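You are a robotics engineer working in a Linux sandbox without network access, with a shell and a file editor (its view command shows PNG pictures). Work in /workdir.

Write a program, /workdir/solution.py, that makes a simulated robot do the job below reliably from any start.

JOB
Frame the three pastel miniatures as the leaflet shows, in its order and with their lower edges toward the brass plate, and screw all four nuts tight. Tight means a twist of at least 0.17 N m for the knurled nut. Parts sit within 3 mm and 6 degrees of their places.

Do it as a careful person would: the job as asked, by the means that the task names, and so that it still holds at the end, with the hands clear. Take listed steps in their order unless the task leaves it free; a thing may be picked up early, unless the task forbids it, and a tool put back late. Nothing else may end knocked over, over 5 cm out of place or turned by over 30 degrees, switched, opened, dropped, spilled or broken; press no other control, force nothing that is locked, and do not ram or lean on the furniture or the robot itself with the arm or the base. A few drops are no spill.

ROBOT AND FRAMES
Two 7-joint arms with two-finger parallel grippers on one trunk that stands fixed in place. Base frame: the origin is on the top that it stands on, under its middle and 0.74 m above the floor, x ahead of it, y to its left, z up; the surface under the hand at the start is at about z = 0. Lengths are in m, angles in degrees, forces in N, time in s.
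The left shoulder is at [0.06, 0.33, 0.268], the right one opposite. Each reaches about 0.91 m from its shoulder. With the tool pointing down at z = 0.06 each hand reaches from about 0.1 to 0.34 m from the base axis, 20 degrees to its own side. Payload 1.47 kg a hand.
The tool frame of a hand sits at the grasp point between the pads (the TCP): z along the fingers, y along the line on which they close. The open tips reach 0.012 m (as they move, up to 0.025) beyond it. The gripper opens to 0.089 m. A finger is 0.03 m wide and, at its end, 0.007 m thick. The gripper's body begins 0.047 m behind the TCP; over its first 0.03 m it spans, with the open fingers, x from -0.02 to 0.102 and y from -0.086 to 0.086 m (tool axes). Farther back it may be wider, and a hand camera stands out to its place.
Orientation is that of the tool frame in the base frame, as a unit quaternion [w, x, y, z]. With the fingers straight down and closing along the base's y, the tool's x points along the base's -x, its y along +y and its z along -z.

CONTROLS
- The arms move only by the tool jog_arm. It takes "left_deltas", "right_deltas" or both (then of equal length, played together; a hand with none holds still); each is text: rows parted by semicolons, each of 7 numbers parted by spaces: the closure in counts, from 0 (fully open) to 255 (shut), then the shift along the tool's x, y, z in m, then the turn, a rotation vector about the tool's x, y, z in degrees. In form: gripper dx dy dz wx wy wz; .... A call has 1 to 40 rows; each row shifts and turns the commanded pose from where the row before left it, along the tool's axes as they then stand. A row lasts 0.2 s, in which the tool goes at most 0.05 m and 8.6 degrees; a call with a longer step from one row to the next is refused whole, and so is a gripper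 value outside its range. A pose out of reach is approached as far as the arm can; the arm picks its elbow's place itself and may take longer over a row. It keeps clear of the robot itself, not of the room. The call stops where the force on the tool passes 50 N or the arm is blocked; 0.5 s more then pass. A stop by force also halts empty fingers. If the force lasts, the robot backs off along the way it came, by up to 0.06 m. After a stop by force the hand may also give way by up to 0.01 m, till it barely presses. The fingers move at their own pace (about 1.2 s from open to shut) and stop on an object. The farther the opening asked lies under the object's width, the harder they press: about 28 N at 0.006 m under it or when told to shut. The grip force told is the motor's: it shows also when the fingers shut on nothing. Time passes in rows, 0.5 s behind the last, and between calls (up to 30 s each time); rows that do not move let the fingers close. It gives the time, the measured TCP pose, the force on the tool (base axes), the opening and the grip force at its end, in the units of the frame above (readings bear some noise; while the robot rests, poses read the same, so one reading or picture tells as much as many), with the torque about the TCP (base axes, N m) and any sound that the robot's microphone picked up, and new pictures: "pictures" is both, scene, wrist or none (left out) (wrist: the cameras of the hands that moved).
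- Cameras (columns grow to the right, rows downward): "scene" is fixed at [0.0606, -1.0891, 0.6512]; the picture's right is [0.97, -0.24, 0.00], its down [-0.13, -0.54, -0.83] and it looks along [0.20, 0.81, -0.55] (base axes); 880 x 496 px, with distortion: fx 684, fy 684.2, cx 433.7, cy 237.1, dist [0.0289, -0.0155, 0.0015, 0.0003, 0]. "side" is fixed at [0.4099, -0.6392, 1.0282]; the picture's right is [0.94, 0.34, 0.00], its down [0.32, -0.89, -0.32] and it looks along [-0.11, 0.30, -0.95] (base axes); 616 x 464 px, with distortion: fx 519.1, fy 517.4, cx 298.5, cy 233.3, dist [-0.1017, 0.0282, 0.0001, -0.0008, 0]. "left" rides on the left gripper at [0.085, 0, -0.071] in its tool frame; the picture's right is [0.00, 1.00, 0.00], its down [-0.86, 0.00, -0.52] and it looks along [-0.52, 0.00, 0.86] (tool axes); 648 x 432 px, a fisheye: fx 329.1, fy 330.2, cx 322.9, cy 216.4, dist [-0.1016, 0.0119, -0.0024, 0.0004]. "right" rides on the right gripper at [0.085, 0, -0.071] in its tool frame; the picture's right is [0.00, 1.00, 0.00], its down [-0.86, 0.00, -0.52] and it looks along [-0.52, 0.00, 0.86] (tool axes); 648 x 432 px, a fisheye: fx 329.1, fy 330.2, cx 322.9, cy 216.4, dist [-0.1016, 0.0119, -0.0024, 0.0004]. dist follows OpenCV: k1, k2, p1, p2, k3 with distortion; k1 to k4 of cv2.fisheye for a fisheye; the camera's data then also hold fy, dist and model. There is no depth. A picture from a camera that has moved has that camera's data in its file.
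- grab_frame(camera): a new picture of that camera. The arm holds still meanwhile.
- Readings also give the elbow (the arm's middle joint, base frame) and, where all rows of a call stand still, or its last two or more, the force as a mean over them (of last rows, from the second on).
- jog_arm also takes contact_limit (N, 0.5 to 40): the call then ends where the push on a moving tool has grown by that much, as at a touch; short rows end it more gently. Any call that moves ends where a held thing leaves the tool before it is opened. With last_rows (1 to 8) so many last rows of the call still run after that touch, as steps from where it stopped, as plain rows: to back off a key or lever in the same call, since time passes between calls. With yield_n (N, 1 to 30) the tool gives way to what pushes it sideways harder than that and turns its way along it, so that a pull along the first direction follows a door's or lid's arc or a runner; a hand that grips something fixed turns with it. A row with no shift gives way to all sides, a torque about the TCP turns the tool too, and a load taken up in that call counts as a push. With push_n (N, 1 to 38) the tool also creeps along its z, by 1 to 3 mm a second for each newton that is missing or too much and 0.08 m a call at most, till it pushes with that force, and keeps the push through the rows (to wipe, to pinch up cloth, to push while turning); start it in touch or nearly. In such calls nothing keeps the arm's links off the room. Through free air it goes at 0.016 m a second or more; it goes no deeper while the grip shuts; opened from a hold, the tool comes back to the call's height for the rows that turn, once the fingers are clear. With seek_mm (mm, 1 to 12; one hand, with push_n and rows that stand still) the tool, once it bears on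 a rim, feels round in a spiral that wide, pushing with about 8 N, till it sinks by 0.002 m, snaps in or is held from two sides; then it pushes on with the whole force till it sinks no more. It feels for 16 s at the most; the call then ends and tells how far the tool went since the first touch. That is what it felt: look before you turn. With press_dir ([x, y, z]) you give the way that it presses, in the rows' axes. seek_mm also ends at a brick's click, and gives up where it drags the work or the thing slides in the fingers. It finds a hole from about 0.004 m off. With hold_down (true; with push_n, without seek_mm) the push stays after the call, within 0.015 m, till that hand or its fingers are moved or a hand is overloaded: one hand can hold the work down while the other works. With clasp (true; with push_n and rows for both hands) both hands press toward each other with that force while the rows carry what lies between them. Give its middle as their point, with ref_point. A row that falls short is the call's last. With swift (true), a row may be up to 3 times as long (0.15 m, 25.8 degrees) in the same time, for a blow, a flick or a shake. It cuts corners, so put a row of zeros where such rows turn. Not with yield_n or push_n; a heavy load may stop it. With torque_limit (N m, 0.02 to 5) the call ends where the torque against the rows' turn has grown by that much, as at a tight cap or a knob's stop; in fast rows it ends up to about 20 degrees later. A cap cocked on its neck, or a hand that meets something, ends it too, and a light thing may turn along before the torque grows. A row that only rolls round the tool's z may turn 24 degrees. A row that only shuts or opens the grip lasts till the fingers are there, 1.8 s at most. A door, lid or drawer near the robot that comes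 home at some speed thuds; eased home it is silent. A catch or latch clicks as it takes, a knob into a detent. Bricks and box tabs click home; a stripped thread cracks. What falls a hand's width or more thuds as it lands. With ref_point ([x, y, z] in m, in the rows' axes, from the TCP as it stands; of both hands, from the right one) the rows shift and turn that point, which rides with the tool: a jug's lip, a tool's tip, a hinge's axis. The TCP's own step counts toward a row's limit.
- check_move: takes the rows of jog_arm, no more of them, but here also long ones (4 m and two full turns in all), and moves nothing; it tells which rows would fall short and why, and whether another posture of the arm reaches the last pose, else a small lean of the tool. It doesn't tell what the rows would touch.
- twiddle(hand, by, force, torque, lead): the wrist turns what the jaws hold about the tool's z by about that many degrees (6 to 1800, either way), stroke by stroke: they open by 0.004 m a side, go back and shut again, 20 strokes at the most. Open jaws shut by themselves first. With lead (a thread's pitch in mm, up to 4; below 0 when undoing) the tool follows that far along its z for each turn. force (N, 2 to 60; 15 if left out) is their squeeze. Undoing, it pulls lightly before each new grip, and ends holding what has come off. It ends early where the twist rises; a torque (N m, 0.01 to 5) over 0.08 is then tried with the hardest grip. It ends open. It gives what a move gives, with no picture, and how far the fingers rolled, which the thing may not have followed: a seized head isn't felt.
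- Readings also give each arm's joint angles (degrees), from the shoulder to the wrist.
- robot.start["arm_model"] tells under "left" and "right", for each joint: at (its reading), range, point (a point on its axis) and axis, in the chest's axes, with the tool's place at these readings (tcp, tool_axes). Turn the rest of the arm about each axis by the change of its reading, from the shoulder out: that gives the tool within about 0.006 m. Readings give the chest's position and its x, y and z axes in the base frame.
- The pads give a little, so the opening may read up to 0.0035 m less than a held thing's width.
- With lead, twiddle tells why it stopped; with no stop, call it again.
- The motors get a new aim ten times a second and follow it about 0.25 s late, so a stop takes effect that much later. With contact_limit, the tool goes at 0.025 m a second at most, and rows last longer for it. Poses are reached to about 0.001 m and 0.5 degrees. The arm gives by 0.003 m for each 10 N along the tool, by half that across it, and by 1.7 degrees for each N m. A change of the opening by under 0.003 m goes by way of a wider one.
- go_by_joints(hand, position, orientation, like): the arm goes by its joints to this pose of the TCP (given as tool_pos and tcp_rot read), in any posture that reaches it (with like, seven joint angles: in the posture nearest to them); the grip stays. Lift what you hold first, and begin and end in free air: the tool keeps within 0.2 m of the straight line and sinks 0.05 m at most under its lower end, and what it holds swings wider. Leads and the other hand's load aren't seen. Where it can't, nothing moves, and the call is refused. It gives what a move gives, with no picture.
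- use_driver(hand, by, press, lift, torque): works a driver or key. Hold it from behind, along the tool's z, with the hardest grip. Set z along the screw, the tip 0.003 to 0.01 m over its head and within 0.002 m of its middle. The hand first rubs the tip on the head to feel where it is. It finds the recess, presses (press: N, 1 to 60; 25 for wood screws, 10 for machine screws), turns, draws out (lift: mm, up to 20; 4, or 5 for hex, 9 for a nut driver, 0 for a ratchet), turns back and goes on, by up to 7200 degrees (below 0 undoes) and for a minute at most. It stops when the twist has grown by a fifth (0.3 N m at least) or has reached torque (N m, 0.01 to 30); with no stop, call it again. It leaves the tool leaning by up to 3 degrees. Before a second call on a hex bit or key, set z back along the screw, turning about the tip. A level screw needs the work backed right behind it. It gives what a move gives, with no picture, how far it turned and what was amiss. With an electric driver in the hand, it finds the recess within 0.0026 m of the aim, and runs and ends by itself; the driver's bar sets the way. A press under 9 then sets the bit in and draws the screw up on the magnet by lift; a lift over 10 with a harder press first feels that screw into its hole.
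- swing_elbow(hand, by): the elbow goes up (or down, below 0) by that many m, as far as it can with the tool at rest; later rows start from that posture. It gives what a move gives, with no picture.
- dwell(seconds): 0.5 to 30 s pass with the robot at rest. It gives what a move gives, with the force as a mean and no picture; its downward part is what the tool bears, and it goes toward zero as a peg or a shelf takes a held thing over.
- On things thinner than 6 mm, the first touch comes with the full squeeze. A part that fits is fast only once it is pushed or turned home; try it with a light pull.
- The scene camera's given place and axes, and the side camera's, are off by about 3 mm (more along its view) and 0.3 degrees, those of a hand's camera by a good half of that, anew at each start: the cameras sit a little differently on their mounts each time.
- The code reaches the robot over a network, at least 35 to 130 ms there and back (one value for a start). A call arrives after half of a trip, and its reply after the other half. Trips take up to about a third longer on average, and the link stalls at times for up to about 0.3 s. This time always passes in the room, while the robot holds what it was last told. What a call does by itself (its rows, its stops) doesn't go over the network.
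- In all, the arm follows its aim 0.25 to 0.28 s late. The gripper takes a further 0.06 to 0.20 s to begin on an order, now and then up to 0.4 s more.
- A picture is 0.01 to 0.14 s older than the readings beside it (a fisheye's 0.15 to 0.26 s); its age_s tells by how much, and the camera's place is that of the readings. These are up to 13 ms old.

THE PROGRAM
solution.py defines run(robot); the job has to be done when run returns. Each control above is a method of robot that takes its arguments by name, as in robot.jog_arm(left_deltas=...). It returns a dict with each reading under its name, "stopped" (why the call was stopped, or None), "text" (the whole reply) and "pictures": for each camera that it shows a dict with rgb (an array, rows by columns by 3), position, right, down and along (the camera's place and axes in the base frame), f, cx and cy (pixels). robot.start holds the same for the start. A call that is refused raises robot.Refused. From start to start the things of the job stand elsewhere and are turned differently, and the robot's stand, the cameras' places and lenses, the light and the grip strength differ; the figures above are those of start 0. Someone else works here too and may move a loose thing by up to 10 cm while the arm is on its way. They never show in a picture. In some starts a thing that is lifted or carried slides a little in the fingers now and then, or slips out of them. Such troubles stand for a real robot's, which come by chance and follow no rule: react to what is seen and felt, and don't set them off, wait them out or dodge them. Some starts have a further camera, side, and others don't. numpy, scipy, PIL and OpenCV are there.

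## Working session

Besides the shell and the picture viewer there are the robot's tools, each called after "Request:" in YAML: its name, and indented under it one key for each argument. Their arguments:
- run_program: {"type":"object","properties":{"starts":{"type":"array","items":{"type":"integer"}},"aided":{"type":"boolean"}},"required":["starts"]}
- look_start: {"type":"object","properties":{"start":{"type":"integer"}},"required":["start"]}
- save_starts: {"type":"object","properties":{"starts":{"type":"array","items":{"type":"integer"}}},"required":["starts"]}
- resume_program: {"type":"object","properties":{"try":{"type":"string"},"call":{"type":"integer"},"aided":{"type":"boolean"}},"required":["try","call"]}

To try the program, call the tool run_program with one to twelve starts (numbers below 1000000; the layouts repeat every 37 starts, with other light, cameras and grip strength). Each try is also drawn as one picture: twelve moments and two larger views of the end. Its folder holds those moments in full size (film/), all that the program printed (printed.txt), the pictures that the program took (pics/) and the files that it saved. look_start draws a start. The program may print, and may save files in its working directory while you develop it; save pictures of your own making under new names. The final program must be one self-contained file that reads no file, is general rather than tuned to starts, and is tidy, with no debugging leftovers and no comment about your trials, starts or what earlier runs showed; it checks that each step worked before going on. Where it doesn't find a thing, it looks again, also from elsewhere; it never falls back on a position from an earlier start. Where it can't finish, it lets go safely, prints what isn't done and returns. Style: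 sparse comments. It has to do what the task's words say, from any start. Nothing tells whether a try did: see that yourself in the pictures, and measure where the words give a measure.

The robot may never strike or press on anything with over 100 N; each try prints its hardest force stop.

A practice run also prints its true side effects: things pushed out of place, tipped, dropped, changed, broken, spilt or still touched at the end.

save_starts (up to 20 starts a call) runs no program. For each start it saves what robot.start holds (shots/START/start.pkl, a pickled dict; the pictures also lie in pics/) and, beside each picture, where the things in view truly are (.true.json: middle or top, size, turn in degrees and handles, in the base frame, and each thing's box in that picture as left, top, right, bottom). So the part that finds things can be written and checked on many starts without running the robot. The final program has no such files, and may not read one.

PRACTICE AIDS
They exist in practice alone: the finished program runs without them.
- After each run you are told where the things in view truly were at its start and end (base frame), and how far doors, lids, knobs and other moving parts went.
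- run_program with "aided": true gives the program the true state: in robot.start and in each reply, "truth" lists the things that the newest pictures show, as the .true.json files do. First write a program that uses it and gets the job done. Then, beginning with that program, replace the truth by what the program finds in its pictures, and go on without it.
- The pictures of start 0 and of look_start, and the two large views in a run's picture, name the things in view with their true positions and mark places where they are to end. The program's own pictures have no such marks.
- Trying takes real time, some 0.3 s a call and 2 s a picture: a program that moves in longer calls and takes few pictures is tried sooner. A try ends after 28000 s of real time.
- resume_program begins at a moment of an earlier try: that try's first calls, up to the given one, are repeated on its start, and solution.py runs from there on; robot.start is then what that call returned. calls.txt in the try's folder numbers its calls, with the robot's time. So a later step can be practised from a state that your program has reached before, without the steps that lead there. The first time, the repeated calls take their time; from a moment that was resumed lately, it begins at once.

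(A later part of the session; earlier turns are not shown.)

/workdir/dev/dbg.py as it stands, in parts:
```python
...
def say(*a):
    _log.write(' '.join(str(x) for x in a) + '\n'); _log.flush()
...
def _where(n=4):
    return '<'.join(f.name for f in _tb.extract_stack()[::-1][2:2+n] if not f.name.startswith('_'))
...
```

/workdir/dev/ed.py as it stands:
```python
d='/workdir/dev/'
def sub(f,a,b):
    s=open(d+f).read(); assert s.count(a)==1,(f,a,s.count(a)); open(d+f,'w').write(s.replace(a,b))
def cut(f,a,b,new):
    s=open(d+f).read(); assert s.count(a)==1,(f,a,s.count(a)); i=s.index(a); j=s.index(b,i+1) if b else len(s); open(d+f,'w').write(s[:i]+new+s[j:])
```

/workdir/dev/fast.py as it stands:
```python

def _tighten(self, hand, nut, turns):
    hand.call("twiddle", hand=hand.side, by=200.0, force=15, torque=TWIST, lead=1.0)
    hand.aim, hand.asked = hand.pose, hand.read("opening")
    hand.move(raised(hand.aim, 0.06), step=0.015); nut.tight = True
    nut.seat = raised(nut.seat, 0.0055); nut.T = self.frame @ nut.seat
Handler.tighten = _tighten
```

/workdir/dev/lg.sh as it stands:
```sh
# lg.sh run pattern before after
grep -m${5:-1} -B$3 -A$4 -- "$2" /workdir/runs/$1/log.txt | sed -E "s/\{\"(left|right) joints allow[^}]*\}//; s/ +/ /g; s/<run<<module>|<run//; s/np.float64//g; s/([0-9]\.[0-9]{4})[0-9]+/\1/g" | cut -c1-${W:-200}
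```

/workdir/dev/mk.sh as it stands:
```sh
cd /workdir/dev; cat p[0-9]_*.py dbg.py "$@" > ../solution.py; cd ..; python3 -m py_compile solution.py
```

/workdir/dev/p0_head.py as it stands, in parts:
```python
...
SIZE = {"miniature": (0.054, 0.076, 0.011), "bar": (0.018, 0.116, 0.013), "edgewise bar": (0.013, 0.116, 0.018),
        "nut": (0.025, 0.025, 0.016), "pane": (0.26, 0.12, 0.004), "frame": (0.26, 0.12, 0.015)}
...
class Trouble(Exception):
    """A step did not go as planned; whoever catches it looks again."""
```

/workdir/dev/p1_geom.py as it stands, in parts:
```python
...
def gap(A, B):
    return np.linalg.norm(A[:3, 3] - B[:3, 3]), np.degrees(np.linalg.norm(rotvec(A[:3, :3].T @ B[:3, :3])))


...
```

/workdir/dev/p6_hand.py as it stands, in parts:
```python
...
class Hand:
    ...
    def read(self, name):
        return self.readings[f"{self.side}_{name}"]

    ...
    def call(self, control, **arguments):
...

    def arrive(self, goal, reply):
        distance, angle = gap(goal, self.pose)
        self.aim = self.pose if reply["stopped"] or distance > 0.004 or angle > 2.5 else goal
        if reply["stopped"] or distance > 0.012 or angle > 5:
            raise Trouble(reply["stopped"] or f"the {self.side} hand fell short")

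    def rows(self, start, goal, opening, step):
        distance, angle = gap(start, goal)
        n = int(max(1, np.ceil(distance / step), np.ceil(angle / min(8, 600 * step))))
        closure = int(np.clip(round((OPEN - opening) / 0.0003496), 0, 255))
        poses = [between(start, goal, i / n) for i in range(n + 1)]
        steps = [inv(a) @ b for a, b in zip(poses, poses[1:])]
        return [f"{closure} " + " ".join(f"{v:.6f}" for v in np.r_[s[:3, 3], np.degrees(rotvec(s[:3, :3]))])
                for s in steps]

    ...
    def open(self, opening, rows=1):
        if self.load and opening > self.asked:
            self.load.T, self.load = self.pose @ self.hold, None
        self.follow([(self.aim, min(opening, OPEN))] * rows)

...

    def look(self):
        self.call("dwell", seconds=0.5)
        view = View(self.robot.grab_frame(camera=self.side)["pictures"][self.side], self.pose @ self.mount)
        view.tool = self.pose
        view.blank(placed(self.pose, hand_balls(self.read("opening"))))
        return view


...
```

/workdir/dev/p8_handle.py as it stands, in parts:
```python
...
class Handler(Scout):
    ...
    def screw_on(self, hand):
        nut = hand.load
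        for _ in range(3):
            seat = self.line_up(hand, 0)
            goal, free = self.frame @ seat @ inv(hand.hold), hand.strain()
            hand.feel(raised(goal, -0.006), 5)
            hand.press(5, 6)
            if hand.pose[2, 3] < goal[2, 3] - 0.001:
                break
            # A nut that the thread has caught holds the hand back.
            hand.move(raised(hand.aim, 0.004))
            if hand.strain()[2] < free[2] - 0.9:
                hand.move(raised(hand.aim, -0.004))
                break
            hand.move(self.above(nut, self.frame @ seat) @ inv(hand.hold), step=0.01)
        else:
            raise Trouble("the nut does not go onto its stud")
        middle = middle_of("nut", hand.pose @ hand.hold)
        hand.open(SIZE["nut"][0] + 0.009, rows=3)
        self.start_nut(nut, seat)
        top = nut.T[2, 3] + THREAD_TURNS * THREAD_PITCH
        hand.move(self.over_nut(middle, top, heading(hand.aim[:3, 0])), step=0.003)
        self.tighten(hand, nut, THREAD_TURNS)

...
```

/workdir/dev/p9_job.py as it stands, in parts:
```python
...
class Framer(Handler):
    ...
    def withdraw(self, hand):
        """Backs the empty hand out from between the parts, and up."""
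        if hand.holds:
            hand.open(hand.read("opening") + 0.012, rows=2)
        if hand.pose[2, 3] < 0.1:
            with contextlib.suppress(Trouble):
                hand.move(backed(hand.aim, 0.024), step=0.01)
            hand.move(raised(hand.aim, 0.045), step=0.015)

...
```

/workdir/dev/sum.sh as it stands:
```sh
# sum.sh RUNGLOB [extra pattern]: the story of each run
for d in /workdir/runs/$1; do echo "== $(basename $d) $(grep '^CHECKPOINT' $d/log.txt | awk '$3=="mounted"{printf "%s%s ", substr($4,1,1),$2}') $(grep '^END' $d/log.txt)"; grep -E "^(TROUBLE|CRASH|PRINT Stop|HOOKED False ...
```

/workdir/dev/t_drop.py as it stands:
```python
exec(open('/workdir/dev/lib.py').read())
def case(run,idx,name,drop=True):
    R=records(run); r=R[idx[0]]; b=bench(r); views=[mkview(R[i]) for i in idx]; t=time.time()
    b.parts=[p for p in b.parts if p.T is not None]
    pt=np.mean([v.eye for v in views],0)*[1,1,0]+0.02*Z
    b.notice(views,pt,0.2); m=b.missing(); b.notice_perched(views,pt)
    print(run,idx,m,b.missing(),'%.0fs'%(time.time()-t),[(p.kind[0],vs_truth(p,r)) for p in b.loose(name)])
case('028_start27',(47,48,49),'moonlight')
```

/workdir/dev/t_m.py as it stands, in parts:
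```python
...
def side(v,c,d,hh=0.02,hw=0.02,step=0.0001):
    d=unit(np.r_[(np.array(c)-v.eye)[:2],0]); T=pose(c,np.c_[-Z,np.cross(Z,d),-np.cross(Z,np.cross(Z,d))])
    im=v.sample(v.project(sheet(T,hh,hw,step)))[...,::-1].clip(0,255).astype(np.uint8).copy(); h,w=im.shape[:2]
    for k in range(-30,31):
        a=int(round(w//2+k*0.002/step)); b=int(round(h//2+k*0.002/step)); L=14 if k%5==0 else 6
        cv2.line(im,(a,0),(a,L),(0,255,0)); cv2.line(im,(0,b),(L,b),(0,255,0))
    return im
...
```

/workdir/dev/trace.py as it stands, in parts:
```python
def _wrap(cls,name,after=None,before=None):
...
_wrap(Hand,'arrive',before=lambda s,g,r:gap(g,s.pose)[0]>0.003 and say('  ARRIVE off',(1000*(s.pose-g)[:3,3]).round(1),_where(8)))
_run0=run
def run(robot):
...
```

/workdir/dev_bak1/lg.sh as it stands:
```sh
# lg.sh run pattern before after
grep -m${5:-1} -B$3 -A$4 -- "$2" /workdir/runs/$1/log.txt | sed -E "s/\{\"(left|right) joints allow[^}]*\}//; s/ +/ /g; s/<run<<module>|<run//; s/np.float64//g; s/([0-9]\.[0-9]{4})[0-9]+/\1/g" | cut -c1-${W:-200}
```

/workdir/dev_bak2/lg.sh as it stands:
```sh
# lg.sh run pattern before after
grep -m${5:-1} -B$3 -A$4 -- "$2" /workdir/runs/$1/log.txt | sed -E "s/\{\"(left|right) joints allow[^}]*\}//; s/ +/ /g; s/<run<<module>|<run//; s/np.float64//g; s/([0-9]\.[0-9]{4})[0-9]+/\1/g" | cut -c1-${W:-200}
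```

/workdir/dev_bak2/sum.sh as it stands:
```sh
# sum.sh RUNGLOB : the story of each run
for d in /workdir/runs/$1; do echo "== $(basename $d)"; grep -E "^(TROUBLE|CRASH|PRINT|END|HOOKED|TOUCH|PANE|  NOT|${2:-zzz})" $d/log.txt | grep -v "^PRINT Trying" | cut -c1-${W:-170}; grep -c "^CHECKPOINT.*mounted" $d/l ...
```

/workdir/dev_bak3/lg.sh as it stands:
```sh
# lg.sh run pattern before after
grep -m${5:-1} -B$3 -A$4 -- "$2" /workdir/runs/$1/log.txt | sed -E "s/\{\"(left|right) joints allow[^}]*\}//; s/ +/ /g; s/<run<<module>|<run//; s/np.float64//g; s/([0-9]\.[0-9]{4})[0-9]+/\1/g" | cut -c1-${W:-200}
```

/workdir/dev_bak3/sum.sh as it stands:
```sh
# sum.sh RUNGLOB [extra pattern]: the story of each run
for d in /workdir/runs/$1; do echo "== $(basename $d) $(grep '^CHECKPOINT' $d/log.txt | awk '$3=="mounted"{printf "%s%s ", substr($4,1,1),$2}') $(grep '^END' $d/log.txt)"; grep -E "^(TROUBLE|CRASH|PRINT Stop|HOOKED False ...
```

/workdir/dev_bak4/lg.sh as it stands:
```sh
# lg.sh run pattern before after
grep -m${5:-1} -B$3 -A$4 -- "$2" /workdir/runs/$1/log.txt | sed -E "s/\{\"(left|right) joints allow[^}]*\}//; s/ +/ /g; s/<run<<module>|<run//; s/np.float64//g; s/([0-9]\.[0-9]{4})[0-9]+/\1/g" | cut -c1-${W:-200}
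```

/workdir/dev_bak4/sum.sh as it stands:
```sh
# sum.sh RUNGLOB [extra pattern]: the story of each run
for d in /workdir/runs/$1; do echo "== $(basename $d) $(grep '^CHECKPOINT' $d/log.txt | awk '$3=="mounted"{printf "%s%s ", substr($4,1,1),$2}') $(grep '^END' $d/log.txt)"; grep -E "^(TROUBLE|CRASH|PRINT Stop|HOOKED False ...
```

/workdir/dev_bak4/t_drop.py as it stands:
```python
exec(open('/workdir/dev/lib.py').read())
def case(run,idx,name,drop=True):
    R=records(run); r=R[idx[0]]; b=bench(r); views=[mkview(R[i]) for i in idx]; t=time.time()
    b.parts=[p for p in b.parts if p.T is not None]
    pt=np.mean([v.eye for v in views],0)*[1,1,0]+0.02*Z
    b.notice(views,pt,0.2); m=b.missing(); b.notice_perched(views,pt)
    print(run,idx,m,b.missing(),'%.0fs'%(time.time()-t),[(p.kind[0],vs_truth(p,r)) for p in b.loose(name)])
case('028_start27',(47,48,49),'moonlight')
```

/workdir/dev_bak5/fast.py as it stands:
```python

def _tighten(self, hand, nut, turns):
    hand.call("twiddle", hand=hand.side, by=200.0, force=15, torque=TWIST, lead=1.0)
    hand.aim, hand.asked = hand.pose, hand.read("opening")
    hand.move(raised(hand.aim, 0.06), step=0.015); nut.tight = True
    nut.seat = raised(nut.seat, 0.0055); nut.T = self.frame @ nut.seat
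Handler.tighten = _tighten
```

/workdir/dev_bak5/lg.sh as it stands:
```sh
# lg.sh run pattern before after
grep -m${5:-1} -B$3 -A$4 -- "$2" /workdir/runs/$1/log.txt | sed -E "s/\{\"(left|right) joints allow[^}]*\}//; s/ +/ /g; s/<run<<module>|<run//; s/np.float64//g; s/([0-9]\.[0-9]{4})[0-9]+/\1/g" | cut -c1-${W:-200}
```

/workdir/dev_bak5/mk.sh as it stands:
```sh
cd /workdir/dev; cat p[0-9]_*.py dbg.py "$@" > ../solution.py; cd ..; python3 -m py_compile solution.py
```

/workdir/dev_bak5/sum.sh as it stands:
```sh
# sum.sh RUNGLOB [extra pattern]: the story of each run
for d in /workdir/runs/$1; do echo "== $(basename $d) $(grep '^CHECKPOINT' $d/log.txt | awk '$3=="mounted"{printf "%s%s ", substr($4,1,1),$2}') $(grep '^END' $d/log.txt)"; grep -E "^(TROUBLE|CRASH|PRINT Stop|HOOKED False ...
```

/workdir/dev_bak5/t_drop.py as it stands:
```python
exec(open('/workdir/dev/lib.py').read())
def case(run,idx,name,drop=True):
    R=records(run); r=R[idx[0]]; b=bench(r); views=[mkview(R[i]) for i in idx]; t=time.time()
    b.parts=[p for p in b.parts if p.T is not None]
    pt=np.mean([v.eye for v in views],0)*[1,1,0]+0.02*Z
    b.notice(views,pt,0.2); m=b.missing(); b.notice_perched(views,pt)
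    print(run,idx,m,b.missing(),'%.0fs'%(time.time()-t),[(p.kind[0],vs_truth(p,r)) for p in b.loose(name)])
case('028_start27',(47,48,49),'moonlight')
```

```bash
cd /workdir; grep -l "barE" runs/*/log.txt; grep -E "\('spa[a-z ]*', \[[^]]*\], ([-0-9.]+, )?(7|8|9|10)[0-9]\)" runs/*/log.txt | sed -E 's/ +/ /g' | cut -c1-220 | head; cat dev/t_d2.py | head -30
```

```text
runs/028_start0/log.txt
runs/028_start3/log.txt
runs/029_start27/log.txt
runs/029_start3/log.txt
exec(open('/workdir/dev/t_drop.py').read().split("case('028")[0])
for idx in ((65,66,67),(95,96,97)): case('029_start27',idx,'bar')
```

```bash
cd /workdir; for r in 028_start0 028_start3 029_start27 029_start3; do echo == $r; grep -v -E "go_|view|jog #|ARRIVE" runs/$r/log.txt | grep -m1 -B6 -A14 barE | sed -E 's/ +/ /g' | cut -c1-190; done
```

```text
== 028_start0
CHECKPOINT 226 recover bar
 > look_round
 loose nut[ 441 -408 18] nut[ 296 -594 18] nut[ 191 -539 8] nut[ 208 -348 8] bar[ 265 -446 17]
 perched; missing [] bar 0.70 off [-89. 53.6 32.6] yaw -90/97 tilt 52/90
MOUNT bar
 located bar off [ 0.1 -0.3 -0.5] yaw 31/31 tilt 0/0
 loose nut[ 441 -408 18] nut[ 296 -594 18] nut[ 192 -539 8] nut[ 211 -351 12]t91 bar[ 265 -446 17] barE[ 449 -216 42]t52
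 located bar off [ 0.1 -0.2 -0.5] yaw 31/31 tilt 0/0
TOOK bar right 0 0.5 True
 > insert
INJECT drop bar 12 27
 !! r jog_arm the bar slipped out of the fingers follow<move<carry o 0.0269 [ 0.4284 -0.1307 0.1089]
TROUBLE in insert the bar slipped out of the fingers
PRINT Trying again: the bar slipped out of the fingers.
CHECKPOINT 251 recover bar
 > look_round
 loose nut[ 441 -408 18] nut[ 296 -594 18] nut[ 192 -539 8] nut[ 211 -351 12]t91 barE[ 449 -216 42]t52
 perched; missing [] bar 0.61 off [75.7 58.1 20.5] yaw -72/127 tilt 15/165
MOUNT bar
 > look_round
 loose nut[ 441 -408 18] nut[ 296 -594 18] nut[ 192 -539 8] nut[ 211 -351 12]t91 barE[ 538 -267 9]
== 028_start3
INJECT drop bar 18 33
 !! l jog_arm the bar slipped out of the fingers follow<move<carry o 0.0271 [0.4293 0.2691 0.1091]
TROUBLE in insert the bar slipped out of the fingers
PRINT Trying again: the bar slipped out of the fingers.
CHECKPOINT 224 recover bar
 > look_round
 loose nut[ 257 -132 18] nut[ 224 -222 18] nut[311 225 18] nut[177 171 8] bar[ 339 -202 17] barE[511 118 19]
 perched; missing [] bar 0.72 off [ 1. -7.7 0. ] yaw 4/-130 tilt 0/90
MOUNT bar
 located bar off [-0.2 -0.2 -0.5] yaw 6/6 tilt 0/0
 loose nut[ 257 -132 18] nut[ 224 -221 18] nut[311 225 18] nut[177 171 8] bar[ 340 -202 17] barE[511 118 19]
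 located bar off [-0. -0.1 -0.5] yaw 6/6 tilt 0/0
TOOK bar left 0 0.5 True
 > insert
INJECT drop bar 17 29
 !! l jog_arm the bar slipped out of the fingers follow<move<carry o 0.027 [0.4285 0.2687 0.1098]
TROUBLE in insert the bar slipped out of the fingers
PRINT Trying again: the bar slipped out of the fingers.
CHECKPOINT 249 recover bar
 > look_round
 loose nut[ 257 -132 18] nut[ 224 -221 18] nut[311 225 18] nut[177 171 8] barE[511 118 19]
== 029_start27
CHECKPOINT 171 recover bar
 > look_round
 loose nut[ 747 -345 18] nut[ 432 -416 12]t31 nut[ 459 -476 8] nut[ 316 -294 14]t46 bar[ 745 -524 17]
 perched; missing [] [('edgewise bar', '0.79', 'off [ 0.3 -0.2 -0. ] yaw -45/-45 tilt 42/45')]
MOUNT bar
 located bar off [-0.3 0.4 -1. ] yaw -45/-45 tilt 47/45
 loose nut[ 747 -345 18] nut[ 432 -416 12]t31 nut[ 459 -476 8] nut[ 316 -294 14]t46 bar[ 745 -524 17] barE[ 474 -155 38]t47
 located bar off [-0.5 0.2 -1. ] yaw -45/-45 tilt 47/45
TROUBLE in take the fingers did not close on the bar
PRINT Trying again: the fingers did not close on the bar.
CHECKPOINT 194 recover bar
TROUBLE in arrive stopped in row 3 (right hand): the held thing left the tool; the commanded pose is now the measured one
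 > look_round
 loose nut[ 747 -345 18] nut[ 432 -416 12]t31 nut[ 459 -476 8] nut[ 316 -294 14]t46 bar[ 745 -524 17]
 perched; missing ['bar'] []
 > look_round
 loose nut[ 748 -345 18] nut[ 432 -416 12]t31 nut[ 459 -476 8] nut[ 316 -294 14]t46 bar[ 745 -524 17]
 perched; missing ['bar'] []
 > look_round
 loose nut[ 748 -345 18] nut[ 432 -416 12]t31 nut[ 459 -476 8] nut[ 316 -294 14]t46 bar[ 745 -524 17]
 perched; missing [] [('edgewise bar', '0.79', 'off [-0.6 -0.1 -0. ] yaw -46/-45 tilt 48/43')]
== 029_start3
CHECKPOINT 185 recover bar
 > look_round
 loose nut[ 257 -132 18] nut[ 224 -221 18] nut[311 225 18] nut[177 171 8] bar[ 434 -197 17]
 perched; missing [] [('edgewise bar', '0.90', 'off [-0.1 0.3 0. ] yaw -33/-158 tilt 0/90')]
MOUNT bar
 located bar off [-0.9 0.1 0. ] yaw -32/-158 tilt 0/90
 loose nut[ 257 -132 18] nut[ 224 -221 18] nut[311 225 18] nut[177 171 8] bar[ 434 -197 17] barE[449 -40 19]
 located bar off [-0.7 0. 0. ] yaw -33/-158 tilt 0/90
TOOK bar right 0 1.4 False
 > lay_down
 gauged bar [ 0.08 -0.45 -0.93 -0.42 0.07 0.01] off [-0.5 -1.4 -0.3] yaw -0/180 tilt 48/139
CHECKPOINT 225 recover bar
 > look_round
 loose nut[ 257 -132 18] nut[ 224 -221 18] nut[311 225 18] nut[177 171 8] bar[ 434 -196 17] bar[364 -69 17]
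CHECKPOINT 234 moved bar
MOUNT bar
 located bar off [-0.3 0.2 -0.5] yaw -0/180 tilt 0/180
 loose nut[ 257 -132 18] nut[ 224 -221 18] nut[311 225 18] nut[177 171 8] bar[ 434 -196 17] bar[364 -69 17]
 located bar off [-0.2 0.3 -0.5] yaw -0/180 tilt 0/180
TOOK bar left 0 0.5 True
 > insert
```

```bash
cd /workdir; for d in runs/02[4-9]* runs/030*; do echo -n "$(basename $d):$(grep -c 'CHECKPOINT.*mounted' $d/log.txt) "; done; echo; sh dev/mk.sh trace.py fast.py
```

```text
024_start10:0 024_start12:0 024_start15:0 024_start20:0 024_start23:0 024_start26:0 024_start3:0 024_start33:0 024_start35:0 024_start6:0 025_start0:10 025_start5:0 026_start1:8 026_start10:7 026_start11:8 026_start12:7 026_start20:7 026_start27:0 026_start3:2 026_start32:7 026_start33:4 026_start35:8 026_start4:7 026_start5:6 027_start33:0 028_start0:4 028_start12:9 028_start20:0 028_start24:3 028_start27:2 028_start3:3 029_start0:5 029_start12:9 029_start20:0 029_start24:10 029_start27:3 029_start3:10 030_start41:10 030_start42:10 030_start48:10 030_start57:2 030_start64:10 030_start70:10 
```

Request:
run_program:
  starts: [76,80,81,82,83,87]
  aided: true

```text
start 76: the program ran to its end; ended at 931 s after 577 calls; force stops 0; side effects: none; picture: runs/036_start76/film.png
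truly, at the start (base frame, m): sunset miniature middle [0.218, -0.313, 0.015], turned 60.0 degrees; birch miniature middle [0.215, -0.156, 0.014], turned 62.0 degrees; moonlight miniature middle [0.272, -0.433, 0.016], turned -116.0 degrees; spacer bar middle [0.092, -0.536, 0.007], turned -157.0 degrees; spacer bar middle [0.427, -0.461, 0.017], turned 41.0 degrees; acrylic pane middle [0.373, 0.025, 0.04], turned 0.0 degrees; knurled nut middle [0.518, -0.487, 0.018], turned -3.0 degrees; knurled nut middle [0.165, -0.458, 0.008], turned 83.0 degrees; knurled nut middle [0.487, -0.559, 0.018], turned -129.0 degrees; knurled nut middle [0.33, -0.587, 0.018], turned 6.0 degrees; frame back middle [0.428, -0.25, 0.03], turned -90.0 degrees; leaflet middle [0.648, -0.24, 0.133], turned -90.0 degrees; framing work board middle [0.373, -0.25, 0.019], turned -90.0 degrees
truly, at the end (base frame, m): sunset miniature middle [0.432, -0.177, 0.028], turned -90.0 degrees; birch miniature middle [0.431, -0.249, 0.028], turned -91.0 degrees; moonlight miniature middle [0.431, -0.321, 0.028], turned -90.0 degrees; spacer bar middle [0.426, -0.368, 0.032], turned 89.0 degrees; spacer bar middle [0.428, -0.13, 0.032], turned -90.0 degrees; acrylic pane middle [0.428, -0.248, 0.04], turned -90.0 degrees; knurled nut middle [0.382, -0.13, 0.055], turned 151.0 degrees; knurled nut middle [0.472, -0.13, 0.055], turned -30.0 degrees; knurled nut middle [0.471, -0.368, 0.055], turned 31.0 degrees; knurled nut middle [0.381, -0.368, 0.055], turned 171.0 degrees
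Trying again: the sunset slipped out of the fingers.
Trying again: the birch slipped out of the fingers.
Trying again: the birch slipped out of the fingers.
Trying again: the nut slipped out of the fingers.
Trying again: the nut is not where it was seen.

start 80: the program ran to its end; ended at 763 s after 474 calls; force stops 0; side effects: none; picture: runs/036_start80/film.png
truly, at the start (base frame, m): sunset miniature middle [0.391, -0.22, 0.016], turned -21.0 degrees; birch miniature middle [0.312, 0.29, 0.016], turned 32.0 degrees; moonlight miniature middle [0.215, 0.111, 0.013], turned -180.0 degrees; spacer bar middle [0.122, 0.067, 0.007], turned 0.0 degrees; spacer bar middle [0.463, -0.089, 0.017], turned 95.0 degrees; acrylic pane middle [0.373, 0.425, 0.04], turned 0.0 degrees; knurled nut middle [0.213, -0.196, 0.012], turned 103.0 degrees; knurled nut middle [0.359, -0.012, 0.018], turned -54.0 degrees; knurled nut middle [0.453, -0.04, 0.018], turned -14.0 degrees; knurled nut middle [0.303, -0.042, 0.018], turned -115.0 degrees; frame back middle [0.428, 0.15, 0.03], turned -90.0 degrees; framing work board middle [0.373, 0.15, 0.019], turned -90.0 degrees; leaflet middle [0.638, 0.15, 0.133], turned -90.0 degrees
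truly, at the end (base frame, m): sunset miniature middle [0.432, 0.223, 0.028], turned -91.0 degrees; birch miniature middle [0.431, 0.151, 0.028], turned -91.0 degrees; moonlight miniature middle [0.43, 0.08, 0.028], turned -91.0 degrees; spacer bar middle [0.425, 0.033, 0.032], turned -91.0 degrees; spacer bar middle [0.428, 0.27, 0.032], turned 89.0 degrees; acrylic pane middle [0.427, 0.15, 0.04], turned 89.0 degrees; knurled nut middle [0.473, 0.27, 0.055], turned -10.0 degrees; knurled nut middle [0.383, 0.271, 0.055], turned 105.0 degrees; knurled nut middle [0.47, 0.032, 0.055], turned 147.0 degrees; knurled nut middle [0.38, 0.033, 0.055], turned 44.0 degrees

start 81: the program ran to its end; ended at 885 s after 511 calls; force stops 0; side effects: none; picture: runs/036_start81/film.png
truly, at the start (base frame, m): sunset miniature middle [0.466, -0.397, 0.016], turned 125.0 degrees; birch miniature middle [0.229, -0.279, 0.016], turned 47.0 degrees; moonlight miniature middle [0.141, -0.132, 0.006], turned -28.0 degrees; spacer bar middle [0.273, -0.55, 0.017], turned -104.0 degrees; spacer bar middle [0.485, -0.514, 0.017], turned -177.0 degrees; acrylic pane middle [0.373, 0.075, 0.04], turned 0.0 degrees; knurled nut middle [0.411, -0.548, 0.018], turned -59.0 degrees; knurled nut middle [0.357, -0.398, 0.018], turned 134.0 degrees; knurled nut middle [0.311, -0.087, 0.018], turned -97.0 degrees; knurled nut middle [0.318, -0.485, 0.018], turned -56.0 degrees; leaflet middle [0.642, -0.2, 0.133], turned -91.0 degrees; frame back middle [0.428, -0.2, 0.03], turned -90.0 degrees; framing work board middle [0.373, -0.2, 0.019], turned -90.0 degrees
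truly, at the end (base frame, m): sunset miniature middle [0.431, -0.128, 0.028], turned -90.0 degrees; birch miniature middle [0.431, -0.2, 0.028], turned -90.0 degrees; moonlight miniature middle [0.431, -0.271, 0.028], turned -90.0 degrees; spacer bar middle [0.426, -0.318, 0.032], turned 90.0 degrees; spacer bar middle [0.427, -0.081, 0.032], turned 90.0 degrees; acrylic pane middle [0.426, -0.199, 0.04], turned -90.0 degrees; knurled nut middle [0.472, -0.081, 0.055], turned 101.0 degrees; knurled nut middle [0.471, -0.319, 0.055], turned -66.0 degrees; knurled nut middle [0.382, -0.081, 0.055], turned 69.0 degrees; knurled nut middle [0.381, -0.319, 0.055], turned 105.0 degrees
Trying again: the birch slipped out of the fingers.
Trying again: the bar is not where it was seen.
Trying again: the nut slipped out of the fingers.

start 82: the program ran to its end; ended at 804 s after 519 calls; force stops 0; side effects: none; picture: runs/036_start82/film.png
truly, at the start (base frame, m): sunset miniature middle [0.233, -0.153, 0.016], turned -144.0 degrees; birch miniature middle [0.19, -0.371, 0.011], turned -20.0 degrees; moonlight miniature middle [0.319, -0.283, 0.016], turned 7.0 degrees; spacer bar middle [0.305, -0.567, 0.017], turned 176.0 degrees; spacer bar middle [0.391, -0.559, 0.017], turned -70.0 degrees; acrylic pane middle [0.373, 0.025, 0.04], turned 0.0 degrees; knurled nut middle [0.314, -0.195, 0.018], turned -43.0 degrees; knurled nut middle [0.483, -0.586, 0.018], turned 83.0 degrees; knurled nut middle [0.253, -0.628, 0.018], turned 53.0 degrees; knurled nut middle [0.295, -0.407, 0.018], turned -16.0 degrees; leaflet middle [0.638, -0.25, 0.133], turned -90.0 degrees; frame back middle [0.428, -0.25, 0.03], turned -90.0 degrees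; framing work board middle [0.373, -0.25, 0.019], turned -90.0 degrees
truly, at the end (base frame, m): sunset miniature middle [0.432, -0.179, 0.028], turned -91.0 degrees; birch miniature middle [0.431, -0.251, 0.028], turned -90.0 degrees; moonlight miniature middle [0.431, -0.323, 0.028], turned -90.0 degrees; spacer bar middle [0.428, -0.132, 0.032], turned 89.0 degrees; spacer bar middle [0.427, -0.369, 0.032], turned -90.0 degrees; acrylic pane middle [0.428, -0.25, 0.04], turned -91.0 degrees; knurled nut middle [0.383, -0.131, 0.055], turned 117.0 degrees; knurled nut middle [0.382, -0.369, 0.055], turned -118.0 degrees; knurled nut middle [0.473, -0.132, 0.055], turned -146.0 degrees; knurled nut middle [0.472, -0.37, 0.055], turned 150.0 degrees
Trying again: the birch slipped out of the fingers.
Trying again: the nut slipped out of the fingers.

start 83: the program ran to its end; ended at 768 s after 483 calls; force stops 0; side effects: none; picture: runs/036_start83/film.png
truly, at the start (base frame, m): sunset miniature middle [0.483, -0.59, 0.016], turned 16.0 degrees; birch miniature middle [0.307, -0.185, 0.016], turned 144.0 degrees; moonlight miniature middle [0.219, -0.078, 0.014], turned -1.0 degrees; spacer bar middle [0.208, -0.286, 0.013], turned 20.0 degrees; spacer bar middle [0.275, -0.526, 0.017], turned -6.0 degrees; acrylic pane middle [0.373, 0.025, 0.04], turned 0.0 degrees; knurled nut middle [0.35, -0.435, 0.018], turned -143.0 degrees; knurled nut middle [0.18, -0.528, 0.008], turned 80.0 degrees; knurled nut middle [0.481, -0.429, 0.018], turned 150.0 degrees; knurled nut middle [0.199, -0.419, 0.008], turned 60.0 degrees; frame back middle [0.428, -0.25, 0.03], turned -90.0 degrees; leaflet middle [0.645, -0.266, 0.133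], turned -92.0 degrees; framing work board middle [0.373, -0.25, 0.019], turned -90.0 degrees
truly, at the end (base frame, m): sunset miniature middle [0.434, -0.181, 0.028], turned -91.0 degrees; birch miniature middle [0.432, -0.253, 0.028], turned -90.0 degrees; moonlight miniature middle [0.432, -0.325, 0.028], turned -91.0 degrees; spacer bar middle [0.427, -0.372, 0.032], turned -91.0 degrees; spacer bar middle [0.431, -0.133, 0.032], turned -91.0 degrees; acrylic pane middle [0.428, -0.253, 0.04], turned -91.0 degrees; knurled nut middle [0.471, -0.372, 0.055], turned 15.0 degrees; knurled nut middle [0.475, -0.134, 0.055], turned -121.0 degrees; knurled nut middle [0.385, -0.133, 0.055], turned -52.0 degrees; knurled nut middle [0.381, -0.371, 0.055], turned -53.0 degrees
Trying again: the birch cannot reach its seat.

start 87: the program ran to its end; ended at 837 s after 481 calls; force stops 0; side effects: none; picture: runs/036_start87/film.png
truly, at the start (base frame, m): sunset miniature middle [0.269, -0.184, 0.016], turned 117.0 degrees; birch miniature middle [0.198, -0.442, 0.011], turned 1.0 degrees; moonlight miniature middle [0.263, -0.078, 0.016], turned -177.0 degrees; spacer bar middle [0.314, -0.476, 0.017], turned -95.0 degrees; spacer bar middle [0.483, -0.575, 0.017], turned 157.0 degrees; acrylic pane middle [0.373, 0.025, 0.04], turned 0.0 degrees; knurled nut middle [0.31, -0.424, 0.018], turned -25.0 degrees; knurled nut middle [0.3, -0.287, 0.018], turned 171.0 degrees; knurled nut middle [0.201, -0.274, 0.008], turned -168.0 degrees; knurled nut middle [0.199, -0.589, 0.008], turned -14.0 degrees; frame back middle [0.428, -0.25, 0.03], turned -90.0 degrees; leaflet middle [0.645, -0.259, 0.133], turned -91.0 degrees;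 framing work board middle [0.373, -0.25, 0.019], turned -90.0 degrees
truly, at the end (base frame, m): sunset miniature middle [0.431, -0.18, 0.028], turned -91.0 degrees; birch miniature middle [0.43, -0.252, 0.028], turned -91.0 degrees; moonlight miniature middle [0.428, -0.324, 0.028], turned -91.0 degrees; spacer bar middle [0.427, -0.133, 0.032], turned 90.0 degrees; spacer bar middle [0.424, -0.371, 0.032], turned 89.0 degrees; acrylic pane middle [0.426, -0.252, 0.04], turned -91.0 degrees; knurled nut middle [0.469, -0.371, 0.055], turned 121.0 degrees; knurled nut middle [0.382, -0.133, 0.055], turned -30.0 degrees; knurled nut middle [0.379, -0.371, 0.055], turned 80.0 degrees; knurled nut middle [0.472, -0.134, 0.055], turned 144.0 degrees
Trying again: the moonlight cannot reach its seat.
Trying again: the nut is not where it was seen.
```

```bash
cd /workdir; N=20 sh dev/sum.sh '036*'
```

```text
== 036_start76 s108 b188 m218 b248 b279 p346 n375 n404 n498 n574  END real 1356s cpu 95s undone []
T insert the sunset slipped out of the fingers
 @ 68 recover sunset
 gauged sunset SLID [-0.1 0.29 -2.25 -2.18 0. 0. ] off [-0.2 0.3 0.6] yaw -90/-90 tilt 2/2
T insert the birch slipped out of the fingers
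 @ 124 recover birch
T take the birch slipped out of the fingers
 @ 148 recover birch
T arrive stopped (right hand): the held thing left the tool; the commanded pose is now the measured one
T take the nut slipped out of the fingers
 @ 419 recover nut
T arrive stopped (right hand): the held thing left the tool; the commanded pose is now the measured one
 @ 460 recover nut
T locate the nut is not where it was seen
 @ 505 recover nut
 @ 536 recover nut
== 036_start80 s139 b169 m199 b229 b259 p313 n342 n371 n400 n472  END real 1108s cpu 62s undone []
 gauged nut SLID [ 0.15 -0.96 -1.93 -0.1 0.05 0. ] off [0.6 0.7 1.9] yaw 0/-169 tilt 0/1
 @ 434 recover nut
== 036_start81 s81 b138 m168 b198 b250 p313 n377 n406 n479 n508  END real 1254s cpu 89s undone []
T insert the birch slipped out of the fingers
 @ 98 recover birch
T locate the bar is not where it was seen
 @ 209 recover bar
T take the nut slipped out of the fingers
 @ 328 recover nut
T arrive stopped (right hand): the held thing left the tool; the commanded pose is now the measured one
== 036_start82 s80 b166 m196 b226 b256 p344 n373 n426 n455 n484  END real 1209s cpu 68s undone []
 @ 102 recover birch
T insert the birch slipped out of the fingers
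 @ 127 recover birch
HOOKED False
T take the nut slipped out of the fingers
 @ 388 recover nut
== 036_start83 s81 b143 m173 b203 b237 p302 n331 n360 n420 n449  END real 1189s cpu 67s undone []
T insert the birch cannot reach its seat
 @ 96 recover birch
 @ 382 recover nut
== 036_start87 s80 b115 m178 b208 b238 p300 n329 n380 n450 n479  END real 1171s cpu 61s undone []
T insert the moonlight cannot reach its seat
 @ 130 recover moonlight
T locate the nut is not where it was seen
 @ 340 recover nut
 @ 407 recover nut
 gauged nut SLID [-2.49 0.09 1.64 -0. 0.17 0. ] off [-0.1 0.6 -0.2] yaw -90/-78 tilt 0/0
```

```bash
cd /workdir; W=170 sh dev/lg.sh 036_start83 'cannot reach' 8 1; echo; W=170 sh dev/lg.sh 036_start87 'cannot reach' 8 1; echo;  W=190 sh dev/lg.sh 036_start76 'TROUBLE in arrive' 8 5; echo; grep -v -E "go_|view" runs/036_start82/log.txt | grep -B8 -A12 "HOOKED False" | sed -E 's/ +/ /g' | cut -c1-170
```

```text
 located birch off [ 0.1 0.2 -0.5] yaw 144/144 tilt 0/0
 r jog #93 141s [ 0.3066 -0.1849 0.0606] o0.0762 F [0.2, -0.7, -0.3] follow<move<take
 r jog #94 144s [ 0.3052 -0.1857 0.0323] o0.0762 F [0.2, 0.6, -0.1] feel<take<mount
 ARRIVE off [-1.9 -0.9 -3.9] feel<take<mount<assemble
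 r jog #95 146s [ 0.3055 -0.1857 0.0326] o0.0539 F [0.0, 0.0, 0.5] follow<open<take
 r jog #96 148s [ 0.3076 -0.1864 0.1125] o0.0539 F [0.7, -0.2, 0.1] follow<move<take
TOOK birch right 0 0.5 True
 > insert
TROUBLE in insert the birch cannot reach its seat
PRINT Trying again: the birch cannot reach its seat.

 located moonlight off [-0. 0.5 -0.5] yaw -177/-177 tilt 0/0
 r jog #127 195s [ 0.2626 -0.0765 0.0614] o0.0759 F [0.3, -0.8, -0.2] follow<move<take
 r jog #128 198s [ 0.2636 -0.0735 0.0341] o0.0759 F [-0.7, -0.8, 0.4] feel<take<mount
 ARRIVE off [ 0.6 4. -2.1] feel<take<mount<assemble
 r jog #129 200s [ 0.2631 -0.0735 0.0342] o0.0539 F [-0.1, 0.6, -0.4] follow<open<take
 r jog #130 202s [ 0.2612 -0.0786 0.1107] o0.0539 F [-0.5, -0.1, -0.7] follow<move<take
TOOK moonlight right 0 0.5 True
 > insert
TROUBLE in insert the moonlight cannot reach its seat
PRINT Trying again: the moonlight cannot reach its seat.

 r jog #147 223s [ 0.4239 -0.2477 0.0509] o0.0538 F [-0.2, -0.1, -0.2] follow<open<take
 !! r jog_arm the birch slipped out of the fingers follow<move<take o 0.053 [ 0.4243 -0.2482 0.1113] t224.9 6
TROUBLE in take the birch slipped out of the fingers
PRINT Trying again: the birch slipped out of the fingers.
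CHECKPOINT 148 recover birch
 > look_round
 r go_ #149 226s [ 0.3961 -0.2085 0.1283] o0.0442 F [0.1, -0.5, 0.2] [ 20 -13 0 149 0 44 9] stopped (right hand): the held thing left the tool; the commanded pose is now the measured one swi
 ARRIVE off [ 29.1 -26.8 -11.3] swing<go<look_from<<genexpr><look_round<recover
TROUBLE in arrive stopped (right hand): the held thing left the tool; the commanded pose is now the measured one
 r go_ #150 227s [ 0.3669 -0.1824 0.1395] o0.0442 F [1.3, -0.1, 0.0] [ -2 -20 28 150 12 48 6] swing<go<look_from<<genexpr>
 view 36 r look<look_from<<genexpr><look_round<recover
 r go_ #153 231s [ 0.3263 -0.1834 0.1391] o0.0442 F [0.0, 0.2, -0.1] [ 30 -26 -1 157 -1 49 110] swing<go<look_from<<genexpr>
 view 37 r look<look_from<<genexpr><look_round<recover
 r go_ #156 235s [ 0.4665 -0.2279 0.1398] o0.0442 F [-0.3, -0.1, -0.2] [ 15 -2 -1 135 0 47 94] swing<go<look_from<<genexpr>

 > lay_pane
 l jog #286 442s [ 0.3654 -0.2493 0.1259] o0.0037 F [-0.3, 0.9, -1.0] follow<move<carry<lay_pane
 l jog #287 443s [ 0.3581 -0.2488 0.0958] o0.0037 F [-0.6, 0.1, -1.8] follow<move<lay_pane
 watched [ 0.75 2.57 -1.62 -0.46 -0.1 -1.58] off [-0.7 -0.1 -0.5] yaw -92/-92 tilt 12/13
 l jog #297 464s [ 0.3561 -0.2508 0.0862] o0.0037 F [0.0, 0.1, -2.1] follow<move<lay_pane
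 watched [-0.02 -0.47 -0.59 -0.4 -0.12 -0.26] off [-0.5 0.2 -1.1] yaw -90/-90 tilt 12/12
 l jog #308 485s [ 0.3556 -0.2503 0.0836] o0.0037 F [0.6, 0.1, -0.9] follow<move<hook_pane
 l jog #310 488s [ 0.3559 -0.2515 0.0705] o0.0044 F [0.1, -0.6, 1.5] feel<hook_pane<lay_pane
HOOKED False
 l jog #312 490s [ 0.3562 -0.2509 0.0851] o0.0039 F [-0.9, -0.6, -1.3] follow<move<lay_pane
 watched [ 5.11 0.77 0.26 0.29 -0.07 -5.95] off [-0.1 0.4 -0.9] yaw -96/-96 tilt 12/12
 l jog #322 510s [ 0.3555 -0.2536 0.0894] o0.0039 F [-0.5, -0.1, -1.6] follow<move<lay_pane
 watched [ 0.08 -0.75 -0.1 -0.36 0.14 0.24] off [-0.5 0.2 -1.4] yaw -90/-90 tilt 12/13
 l jog #331 530s [ 0.3562 -0.2526 0.0836] o0.0039 F [0.2, 0.6, -1.0] follow<move<hook_pane
 l jog #333 533s [ 0.3558 -0.2533 0.069 ] o0.0039 F [0.0, -0.2, -1.2] feel<hook_pane<lay_pane
HOOKED True
 l jog #335 539s [ 0.3633 -0.2553 0.0668] o0.0516 F [0.5, 0.1, -0.9] follow<lay_pane<mount
 l jog #336 540s [ 0.343 -0.2507 0.0784] o0.0516 F [-0.9, 0.5, 0.0] follow<move<withdraw<lay_pane
 l jog #337 542s [ 0.3416 -0.2508 0.1234] o0.0516 F [-0.1, 0.5, 0.3] follow<move<withdraw<lay_pane
 r jog #340 547s [ 0.5302 -0.3369 0.1315] o0.0024 F [0.8, -0.6, 0.5] follow<open<touch
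 r jog #342 555s [ 0.4269 -0.2491 0.0849] o0.0024 F [0.5, -0.4, 0.6] follow<move<touch
```

```bash
cd /workdir; grep -h -B1 "ARRIVE off" runs/03[06]*/log.txt | grep -v "^--" | sed -E 's/ +/ /g; s/<run<<module>//; s/<assemble//; s/F \[[^]]*\]//' | paste - - | grep -v -E "let_go|withdraw" | awk -F'\t' '{print substr($1,1,75) " | " substr($2,1,75)}' | head -90
```

```text
 r jog #420 1143s [ 0.266 -0.7624 0.0494] o0.0468  follow<move<take |  ARRIVE off [-1.1 0.1 -2.9] follow<move<take<mount
 r jog #499 1297s [ 0.1115 -0.7915 0.0522] o0.0467  follow<move<take |  ARRIVE off [-0. -3.7 -0.7] follow<move<take<mount
 r go_ #570 1420s [ 0.0865 -0.7698 0.1137] o0.0152  [-85 4 -2 133 0 43 3] s |  ARRIVE off [-75.4 -46.5 -25.4] swing<go<look_from<<genexpr><look_round<rec
 r jog #670 1557s [ 0.371 -0.1333 0.074 ] o0.0339  follow<move<screw_on |  ARRIVE off [-0.4 0.5 -3.1] follow<move<screw_on<mount
 r jog #58 85s [ 0.3545 -0.3433 0.1231] o0.0757  follow<open<take |  ARRIVE off [ 2.6 1.8 -0.8] follow<open<take<mount
 r jog #187 272s [ 0.7637 -0.3817 0.1317] o0.0400  follow<open<take |  ARRIVE off [ 2. -0.8 2.5] follow<open<take<mount
 r jog #430 775s [ 0.5882 -0.5743 0.1161] o0.0474  follow<move<sidestep<tak |  ARRIVE off [-0.1 -1.5 -3. ] follow<move<sidestep<take<mount
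 r jog #433 778s [ 0.5887 -0.5742 0.1163] o0.0474  follow<open<take |  ARRIVE off [ 0.4 -1.4 -2.8] follow<open<take<mount
 r jog #434 779s [ 0.5484 -0.544 0.055 ] o0.0474  follow<move<take |  ARRIVE off [-0.6 -2.6 -2.9] follow<move<take<mount
 r jog #483 844s [ 0.6647 -0.2795 0.0741] o0.0341  follow<move<screw_on |  ARRIVE off [-0.3 -0.3 -3. ] follow<move<screw_on<mount
 r jog #560 1265s [ 0.4967 -0.1123 0.1061] o0.0243  follow<move<carry<line_ |  ARRIVE off [ 0.5 0.4 -3. ] follow<move<carry<line_up<screw_on<mount
 l jog #310 627s [ 0.1899 -0.0642 0.1233] o0.0471  follow<open<take |  ARRIVE off [-0.2 2.5 1.7] follow<open<take<mount
 r jog #104 141s [ 0.5525 -0.2265 0.1028] o0.0541  follow<move<insert |  ARRIVE off [-1. -1. -3.4] follow<move<insert<mount
 r jog #105 143s [ 0.5526 -0.2264 0.1026] o0.0541  follow<move<carry<line_u |  ARRIVE off [-0.9 -0.9 -3.6] follow<move<carry<line_up<insert<mount
 r jog #287 418s [ 0.4324 -0.1755 0.0739] o0.0339  follow<move<screw_on |  ARRIVE off [-1.2 -0.2 -3.2] follow<move<screw_on<mount
 r jog #507 1180s [ 0.4944 -0.1128 0.074 ] o0.0341  follow<move<screw_on |  ARRIVE off [-1.5 -0. -3.1] follow<move<screw_on<mount
 l jog #343 697s [0.4708 0.1321 0.0742] o0.0339  follow<open<screw_on |  ARRIVE off [-1.5 -0.2 -3.1] follow<open<screw_on<mount
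 l jog #344 698s [0.4717 0.1331 0.0742] o0.0339  follow<move<screw_on |  ARRIVE off [-0.7 0.4 -2.9] follow<move<screw_on<mount
 r go_ #149 226s [ 0.3961 -0.2085 0.1283] o0.0442  [ 20 -13 0 149 0 44 9] s |  ARRIVE off [ 29.1 -26.8 -11.3] swing<go<look_from<<genexpr><look_round<rec
 r jog #163 246s [ 0.4348 -0.2936 0.1418] o0.0758  follow<move<sidestep<tak |  ARRIVE off [ 1.5 0. -2.6] follow<move<sidestep<take<mount
 r jog #166 248s [ 0.4345 -0.2931 0.1415] o0.0758  follow<open<take |  ARRIVE off [ 1.2 0.5 -2.9] follow<open<take<mount
 r jog #351 556s [ 0.4671 -0.488 0.1318] o0.0471  follow<move<sidestep<take |  ARRIVE off [-0.6 -1.2 2.7] follow<move<sidestep<take<mount
 r jog #373 586s [ 0.3828 -0.132 0.0743] o0.0340  follow<move<screw_on |  ARRIVE off [-0.5 -1.1 -2.8] follow<move<screw_on<mount
 r go_ #420 676s [ 0.3324 -0.5854 0.1132] o0.0154  [-41 -8 -3 146 0 41 46]  |  ARRIVE off [-37.2 -94.4 -26.4] swing<go<look_from<<genexpr><look_round<rec
 r jog #523 841s [ 0.1664 -0.4619 0.061 ] o0.0469  follow<move<take |  ARRIVE off [ 1.3 -0. 3.1] follow<move<take<mount
 r jog #561 896s [ 0.4722 -0.1348 0.1071] o0.0249  follow<move<carry<line_u |  ARRIVE off [-1. -3.4 -2. ] follow<move<carry<line_up<screw_on<mount
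 r jog #567 900s [ 0.4743 -0.1302 0.0853] o0.0249  follow<move<line_up<scre |  ARRIVE off [1.4 2.5 1.8] follow<move<line_up<screw_on<mount
 l jog #368 570s [0.4722 0.032 0.0743] o0.0338  follow<open<screw_on |  ARRIVE off [-0.8 0.4 -3.1] follow<open<screw_on<mount
 r jog #56 89s [ 0.4379 -0.3547 0.1235] o0.0763  follow<move<sidestep<take |  ARRIVE off [ 0.7 1.7 -2.7] follow<move<sidestep<take<mount
 r jog #59 93s [ 0.4378 -0.3545 0.1234] o0.0763  follow<open<take |  ARRIVE off [ 0.6 1.9 -2.8] follow<open<take<mount
 r go_ #329 522s [ 0.3112 -0.0866 0.1143] o0.0154  [ 40 -12 4 151 1 42 -32] |  ARRIVE off [-59.4 484.6 -69.7] swing<go<<genexpr><park<look_round<recover
 r jog #424 674s [ 0.4707 -0.3693 0.0744] o0.0339  follow<move<screw_on |  ARRIVE off [-1.5 0.2 -2.7] follow<move<screw_on<mount
 r jog #90 139s [ 0.3094 -0.183 0.0675] o0.0762  follow<move<take |  ARRIVE off [2.2 2. 3.3] follow<move<take<mount
 r jog #94 144s [ 0.3052 -0.1857 0.0323] o0.0762  feel<take<mount |  ARRIVE off [-1.9 -0.9 -3.9] feel<take<mount<run
 r jog #213 324s [ 0.2053 -0.2765 0.0637] o0.0404  follow<move<take |  ARRIVE off [ 0.1 2.2 -2.3] follow<move<take<mount
 l jog #270 441s [ 0.364 -0.2499 0.1245] o0.0040  follow<move<carry<lay_pan |  ARRIVE off [-3.7 -1.1 -0.7] follow<move<carry<lay_pane<mount
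 r jog #340 571s [ 0.3471 -0.435 0.0657] o0.0468  follow<move<take |  ARRIVE off [-3. -0.2 -1.4] follow<move<take<mount
 r jog #124 193s [ 0.2638 -0.0816 0.0658] o0.0759  follow<move<take |  ARRIVE off [ 0.8 -3.9 1.6] follow<move<take<mount
 r jog #128 198s [ 0.2636 -0.0735 0.0341] o0.0759  feel<take<mount |  ARRIVE off [ 0.6 4. -2.1] feel<take<mount<run
 r jog #305 521s [ 0.2529 -0.2856 0.1292] o0.0468  follow<move<sidestep<tak |  ARRIVE off [2.6 1.8 0.1] follow<move<sidestep<take<mount
 r jog #308 524s [ 0.2532 -0.2856 0.1295] o0.0468  follow<open<take |  ARRIVE off [2.9 1.8 0.4] follow<open<take<mount
 r jog #309 526s [ 0.3032 -0.2853 0.0658] o0.0468  follow<move<take |  ARRIVE off [ 2.9 1.4 -1.3] follow<move<take<mount
 r jog #312 528s [ 0.3031 -0.2851 0.0648] o0.0468  follow<move<take |  ARRIVE off [ 2.9 1.6 -0.3] follow<move<take<mount
 r jog #327 551s [ 0.3822 -0.1311 0.0738] o0.0339  follow<move<screw_on |  ARRIVE off [-0.8 -0.3 -3.3] follow<move<screw_on<mount
 r jog #430 727s [0.3669 0.0128 0.0694] o0.0467  follow<move<take |  ARRIVE off [-1.3 3. 2.3] follow<move<take<mount
 r jog #434 732s [0.37 0.0083 0.0371] o0.0467  feel<take<mount |  ARRIVE off [ 1.9 -1.6 -2. ] feel<take<mount<run
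 r jog #435 734s [0.3699 0.0082 0.0372] o0.0242  follow<open<take |  ARRIVE off [ 1.8 -1.7 -1.9] follow<open<take<mount
 r jog #436 736s [0.3706 0.0063 0.1105] o0.0242  follow<move<take |  ARRIVE off [ 2.4 -3.5 -3.6] follow<move<take<mount
 r jog #440 743s [ 0.3802 -0.372 0.0925] o0.0242  follow<move<line_up<screw |  ARRIVE off [-1.7 -0.1 3. ] follow<move<line_up<screw_on<mount
 r jog #443 745s [ 0.3802 -0.3713 0.0843] o0.0242  follow<move<line_up<scre |  ARRIVE off [-1.6 0.3 3. ] follow<move<line_up<screw_on<mount
 r jog #466 800s [ 0.4702 -0.1316 0.106 ] o0.0248  follow<move<carry<line_u |  ARRIVE off [-2.5 0. -3.1] follow<move<carry<line_up<screw_on<mount
```

```bash
cd /workdir/dev; python3 - <<'E'
from ed import *
cut('p6_hand.py','    def arrive(','    def rows(','''    def rest(self):
        """Lets the arm come to rest; where it has missed its aim, the next move makes up for that."""
        self.call("dwell", seconds=0.5)
        distance, angle = gap(self.aim, self.pose)
        if distance > 0.0012 or angle > 0.8:
            self.aim = self.pose

    def arrive(self, goal, reply):
        self.aim = self.pose if reply["stopped"] else goal
        distance, angle = gap(goal, self.pose)
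        if distance > 0.004 or angle > 2.5:
            self.rest()
            distance, angle = gap(goal, self.pose)
        if reply["stopped"] or distance > 0.012 or angle > 5:
            raise Trouble(reply["stopped"] or f"the {self.side} hand fell short")

''')
sub('p6_hand.py','''    def look(self):
        self.call("dwell", seconds=0.5)
''','''    def look(self):
        self.rest()
''')
sub('p8_handle.py','''        hand.open(SIZE["nut"][0] + 0.009, rows=3)
''','''        hand.open(SIZE["nut"][0] + 0.009, rows=3)
        hand.rest()
''')
sub('p9_job.py','''        if hand.holds:
            hand.open(hand.read("opening") + 0.012, rows=2)
''','''        hand.rest()
        if hand.holds:
            hand.open(hand.read("opening") + 0.012, rows=2)
''')
s=open('trace.py').read()
s=s.replace("_run0=run","""_wrap(Hand,'arrive',before=lambda s,g,r:r['stopped'] or say('  DEV',s.side[0],*(1000*(s.pose-g)[:3,3]).round(2),'%.2f'%gap(g,s.pose)[1],_where(8)))
_wrap(Hand,'rest',before=lambda s:setattr(s,'a0',s.aim),after=lambda s,r:say('  DEV',s.side[0],*(1000*(s.pose-s.a0)[:3,3]).round(2),'%.2f'%gap(s.a0,s.pose)[1],'REST' if s.aim is s.a0 else 'RESET'))
_run0=run""")
open('trace.py','w').write(s)
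E
cd ..; sh dev/mk.sh trace.py fast.py
```

```text
(no output)
```

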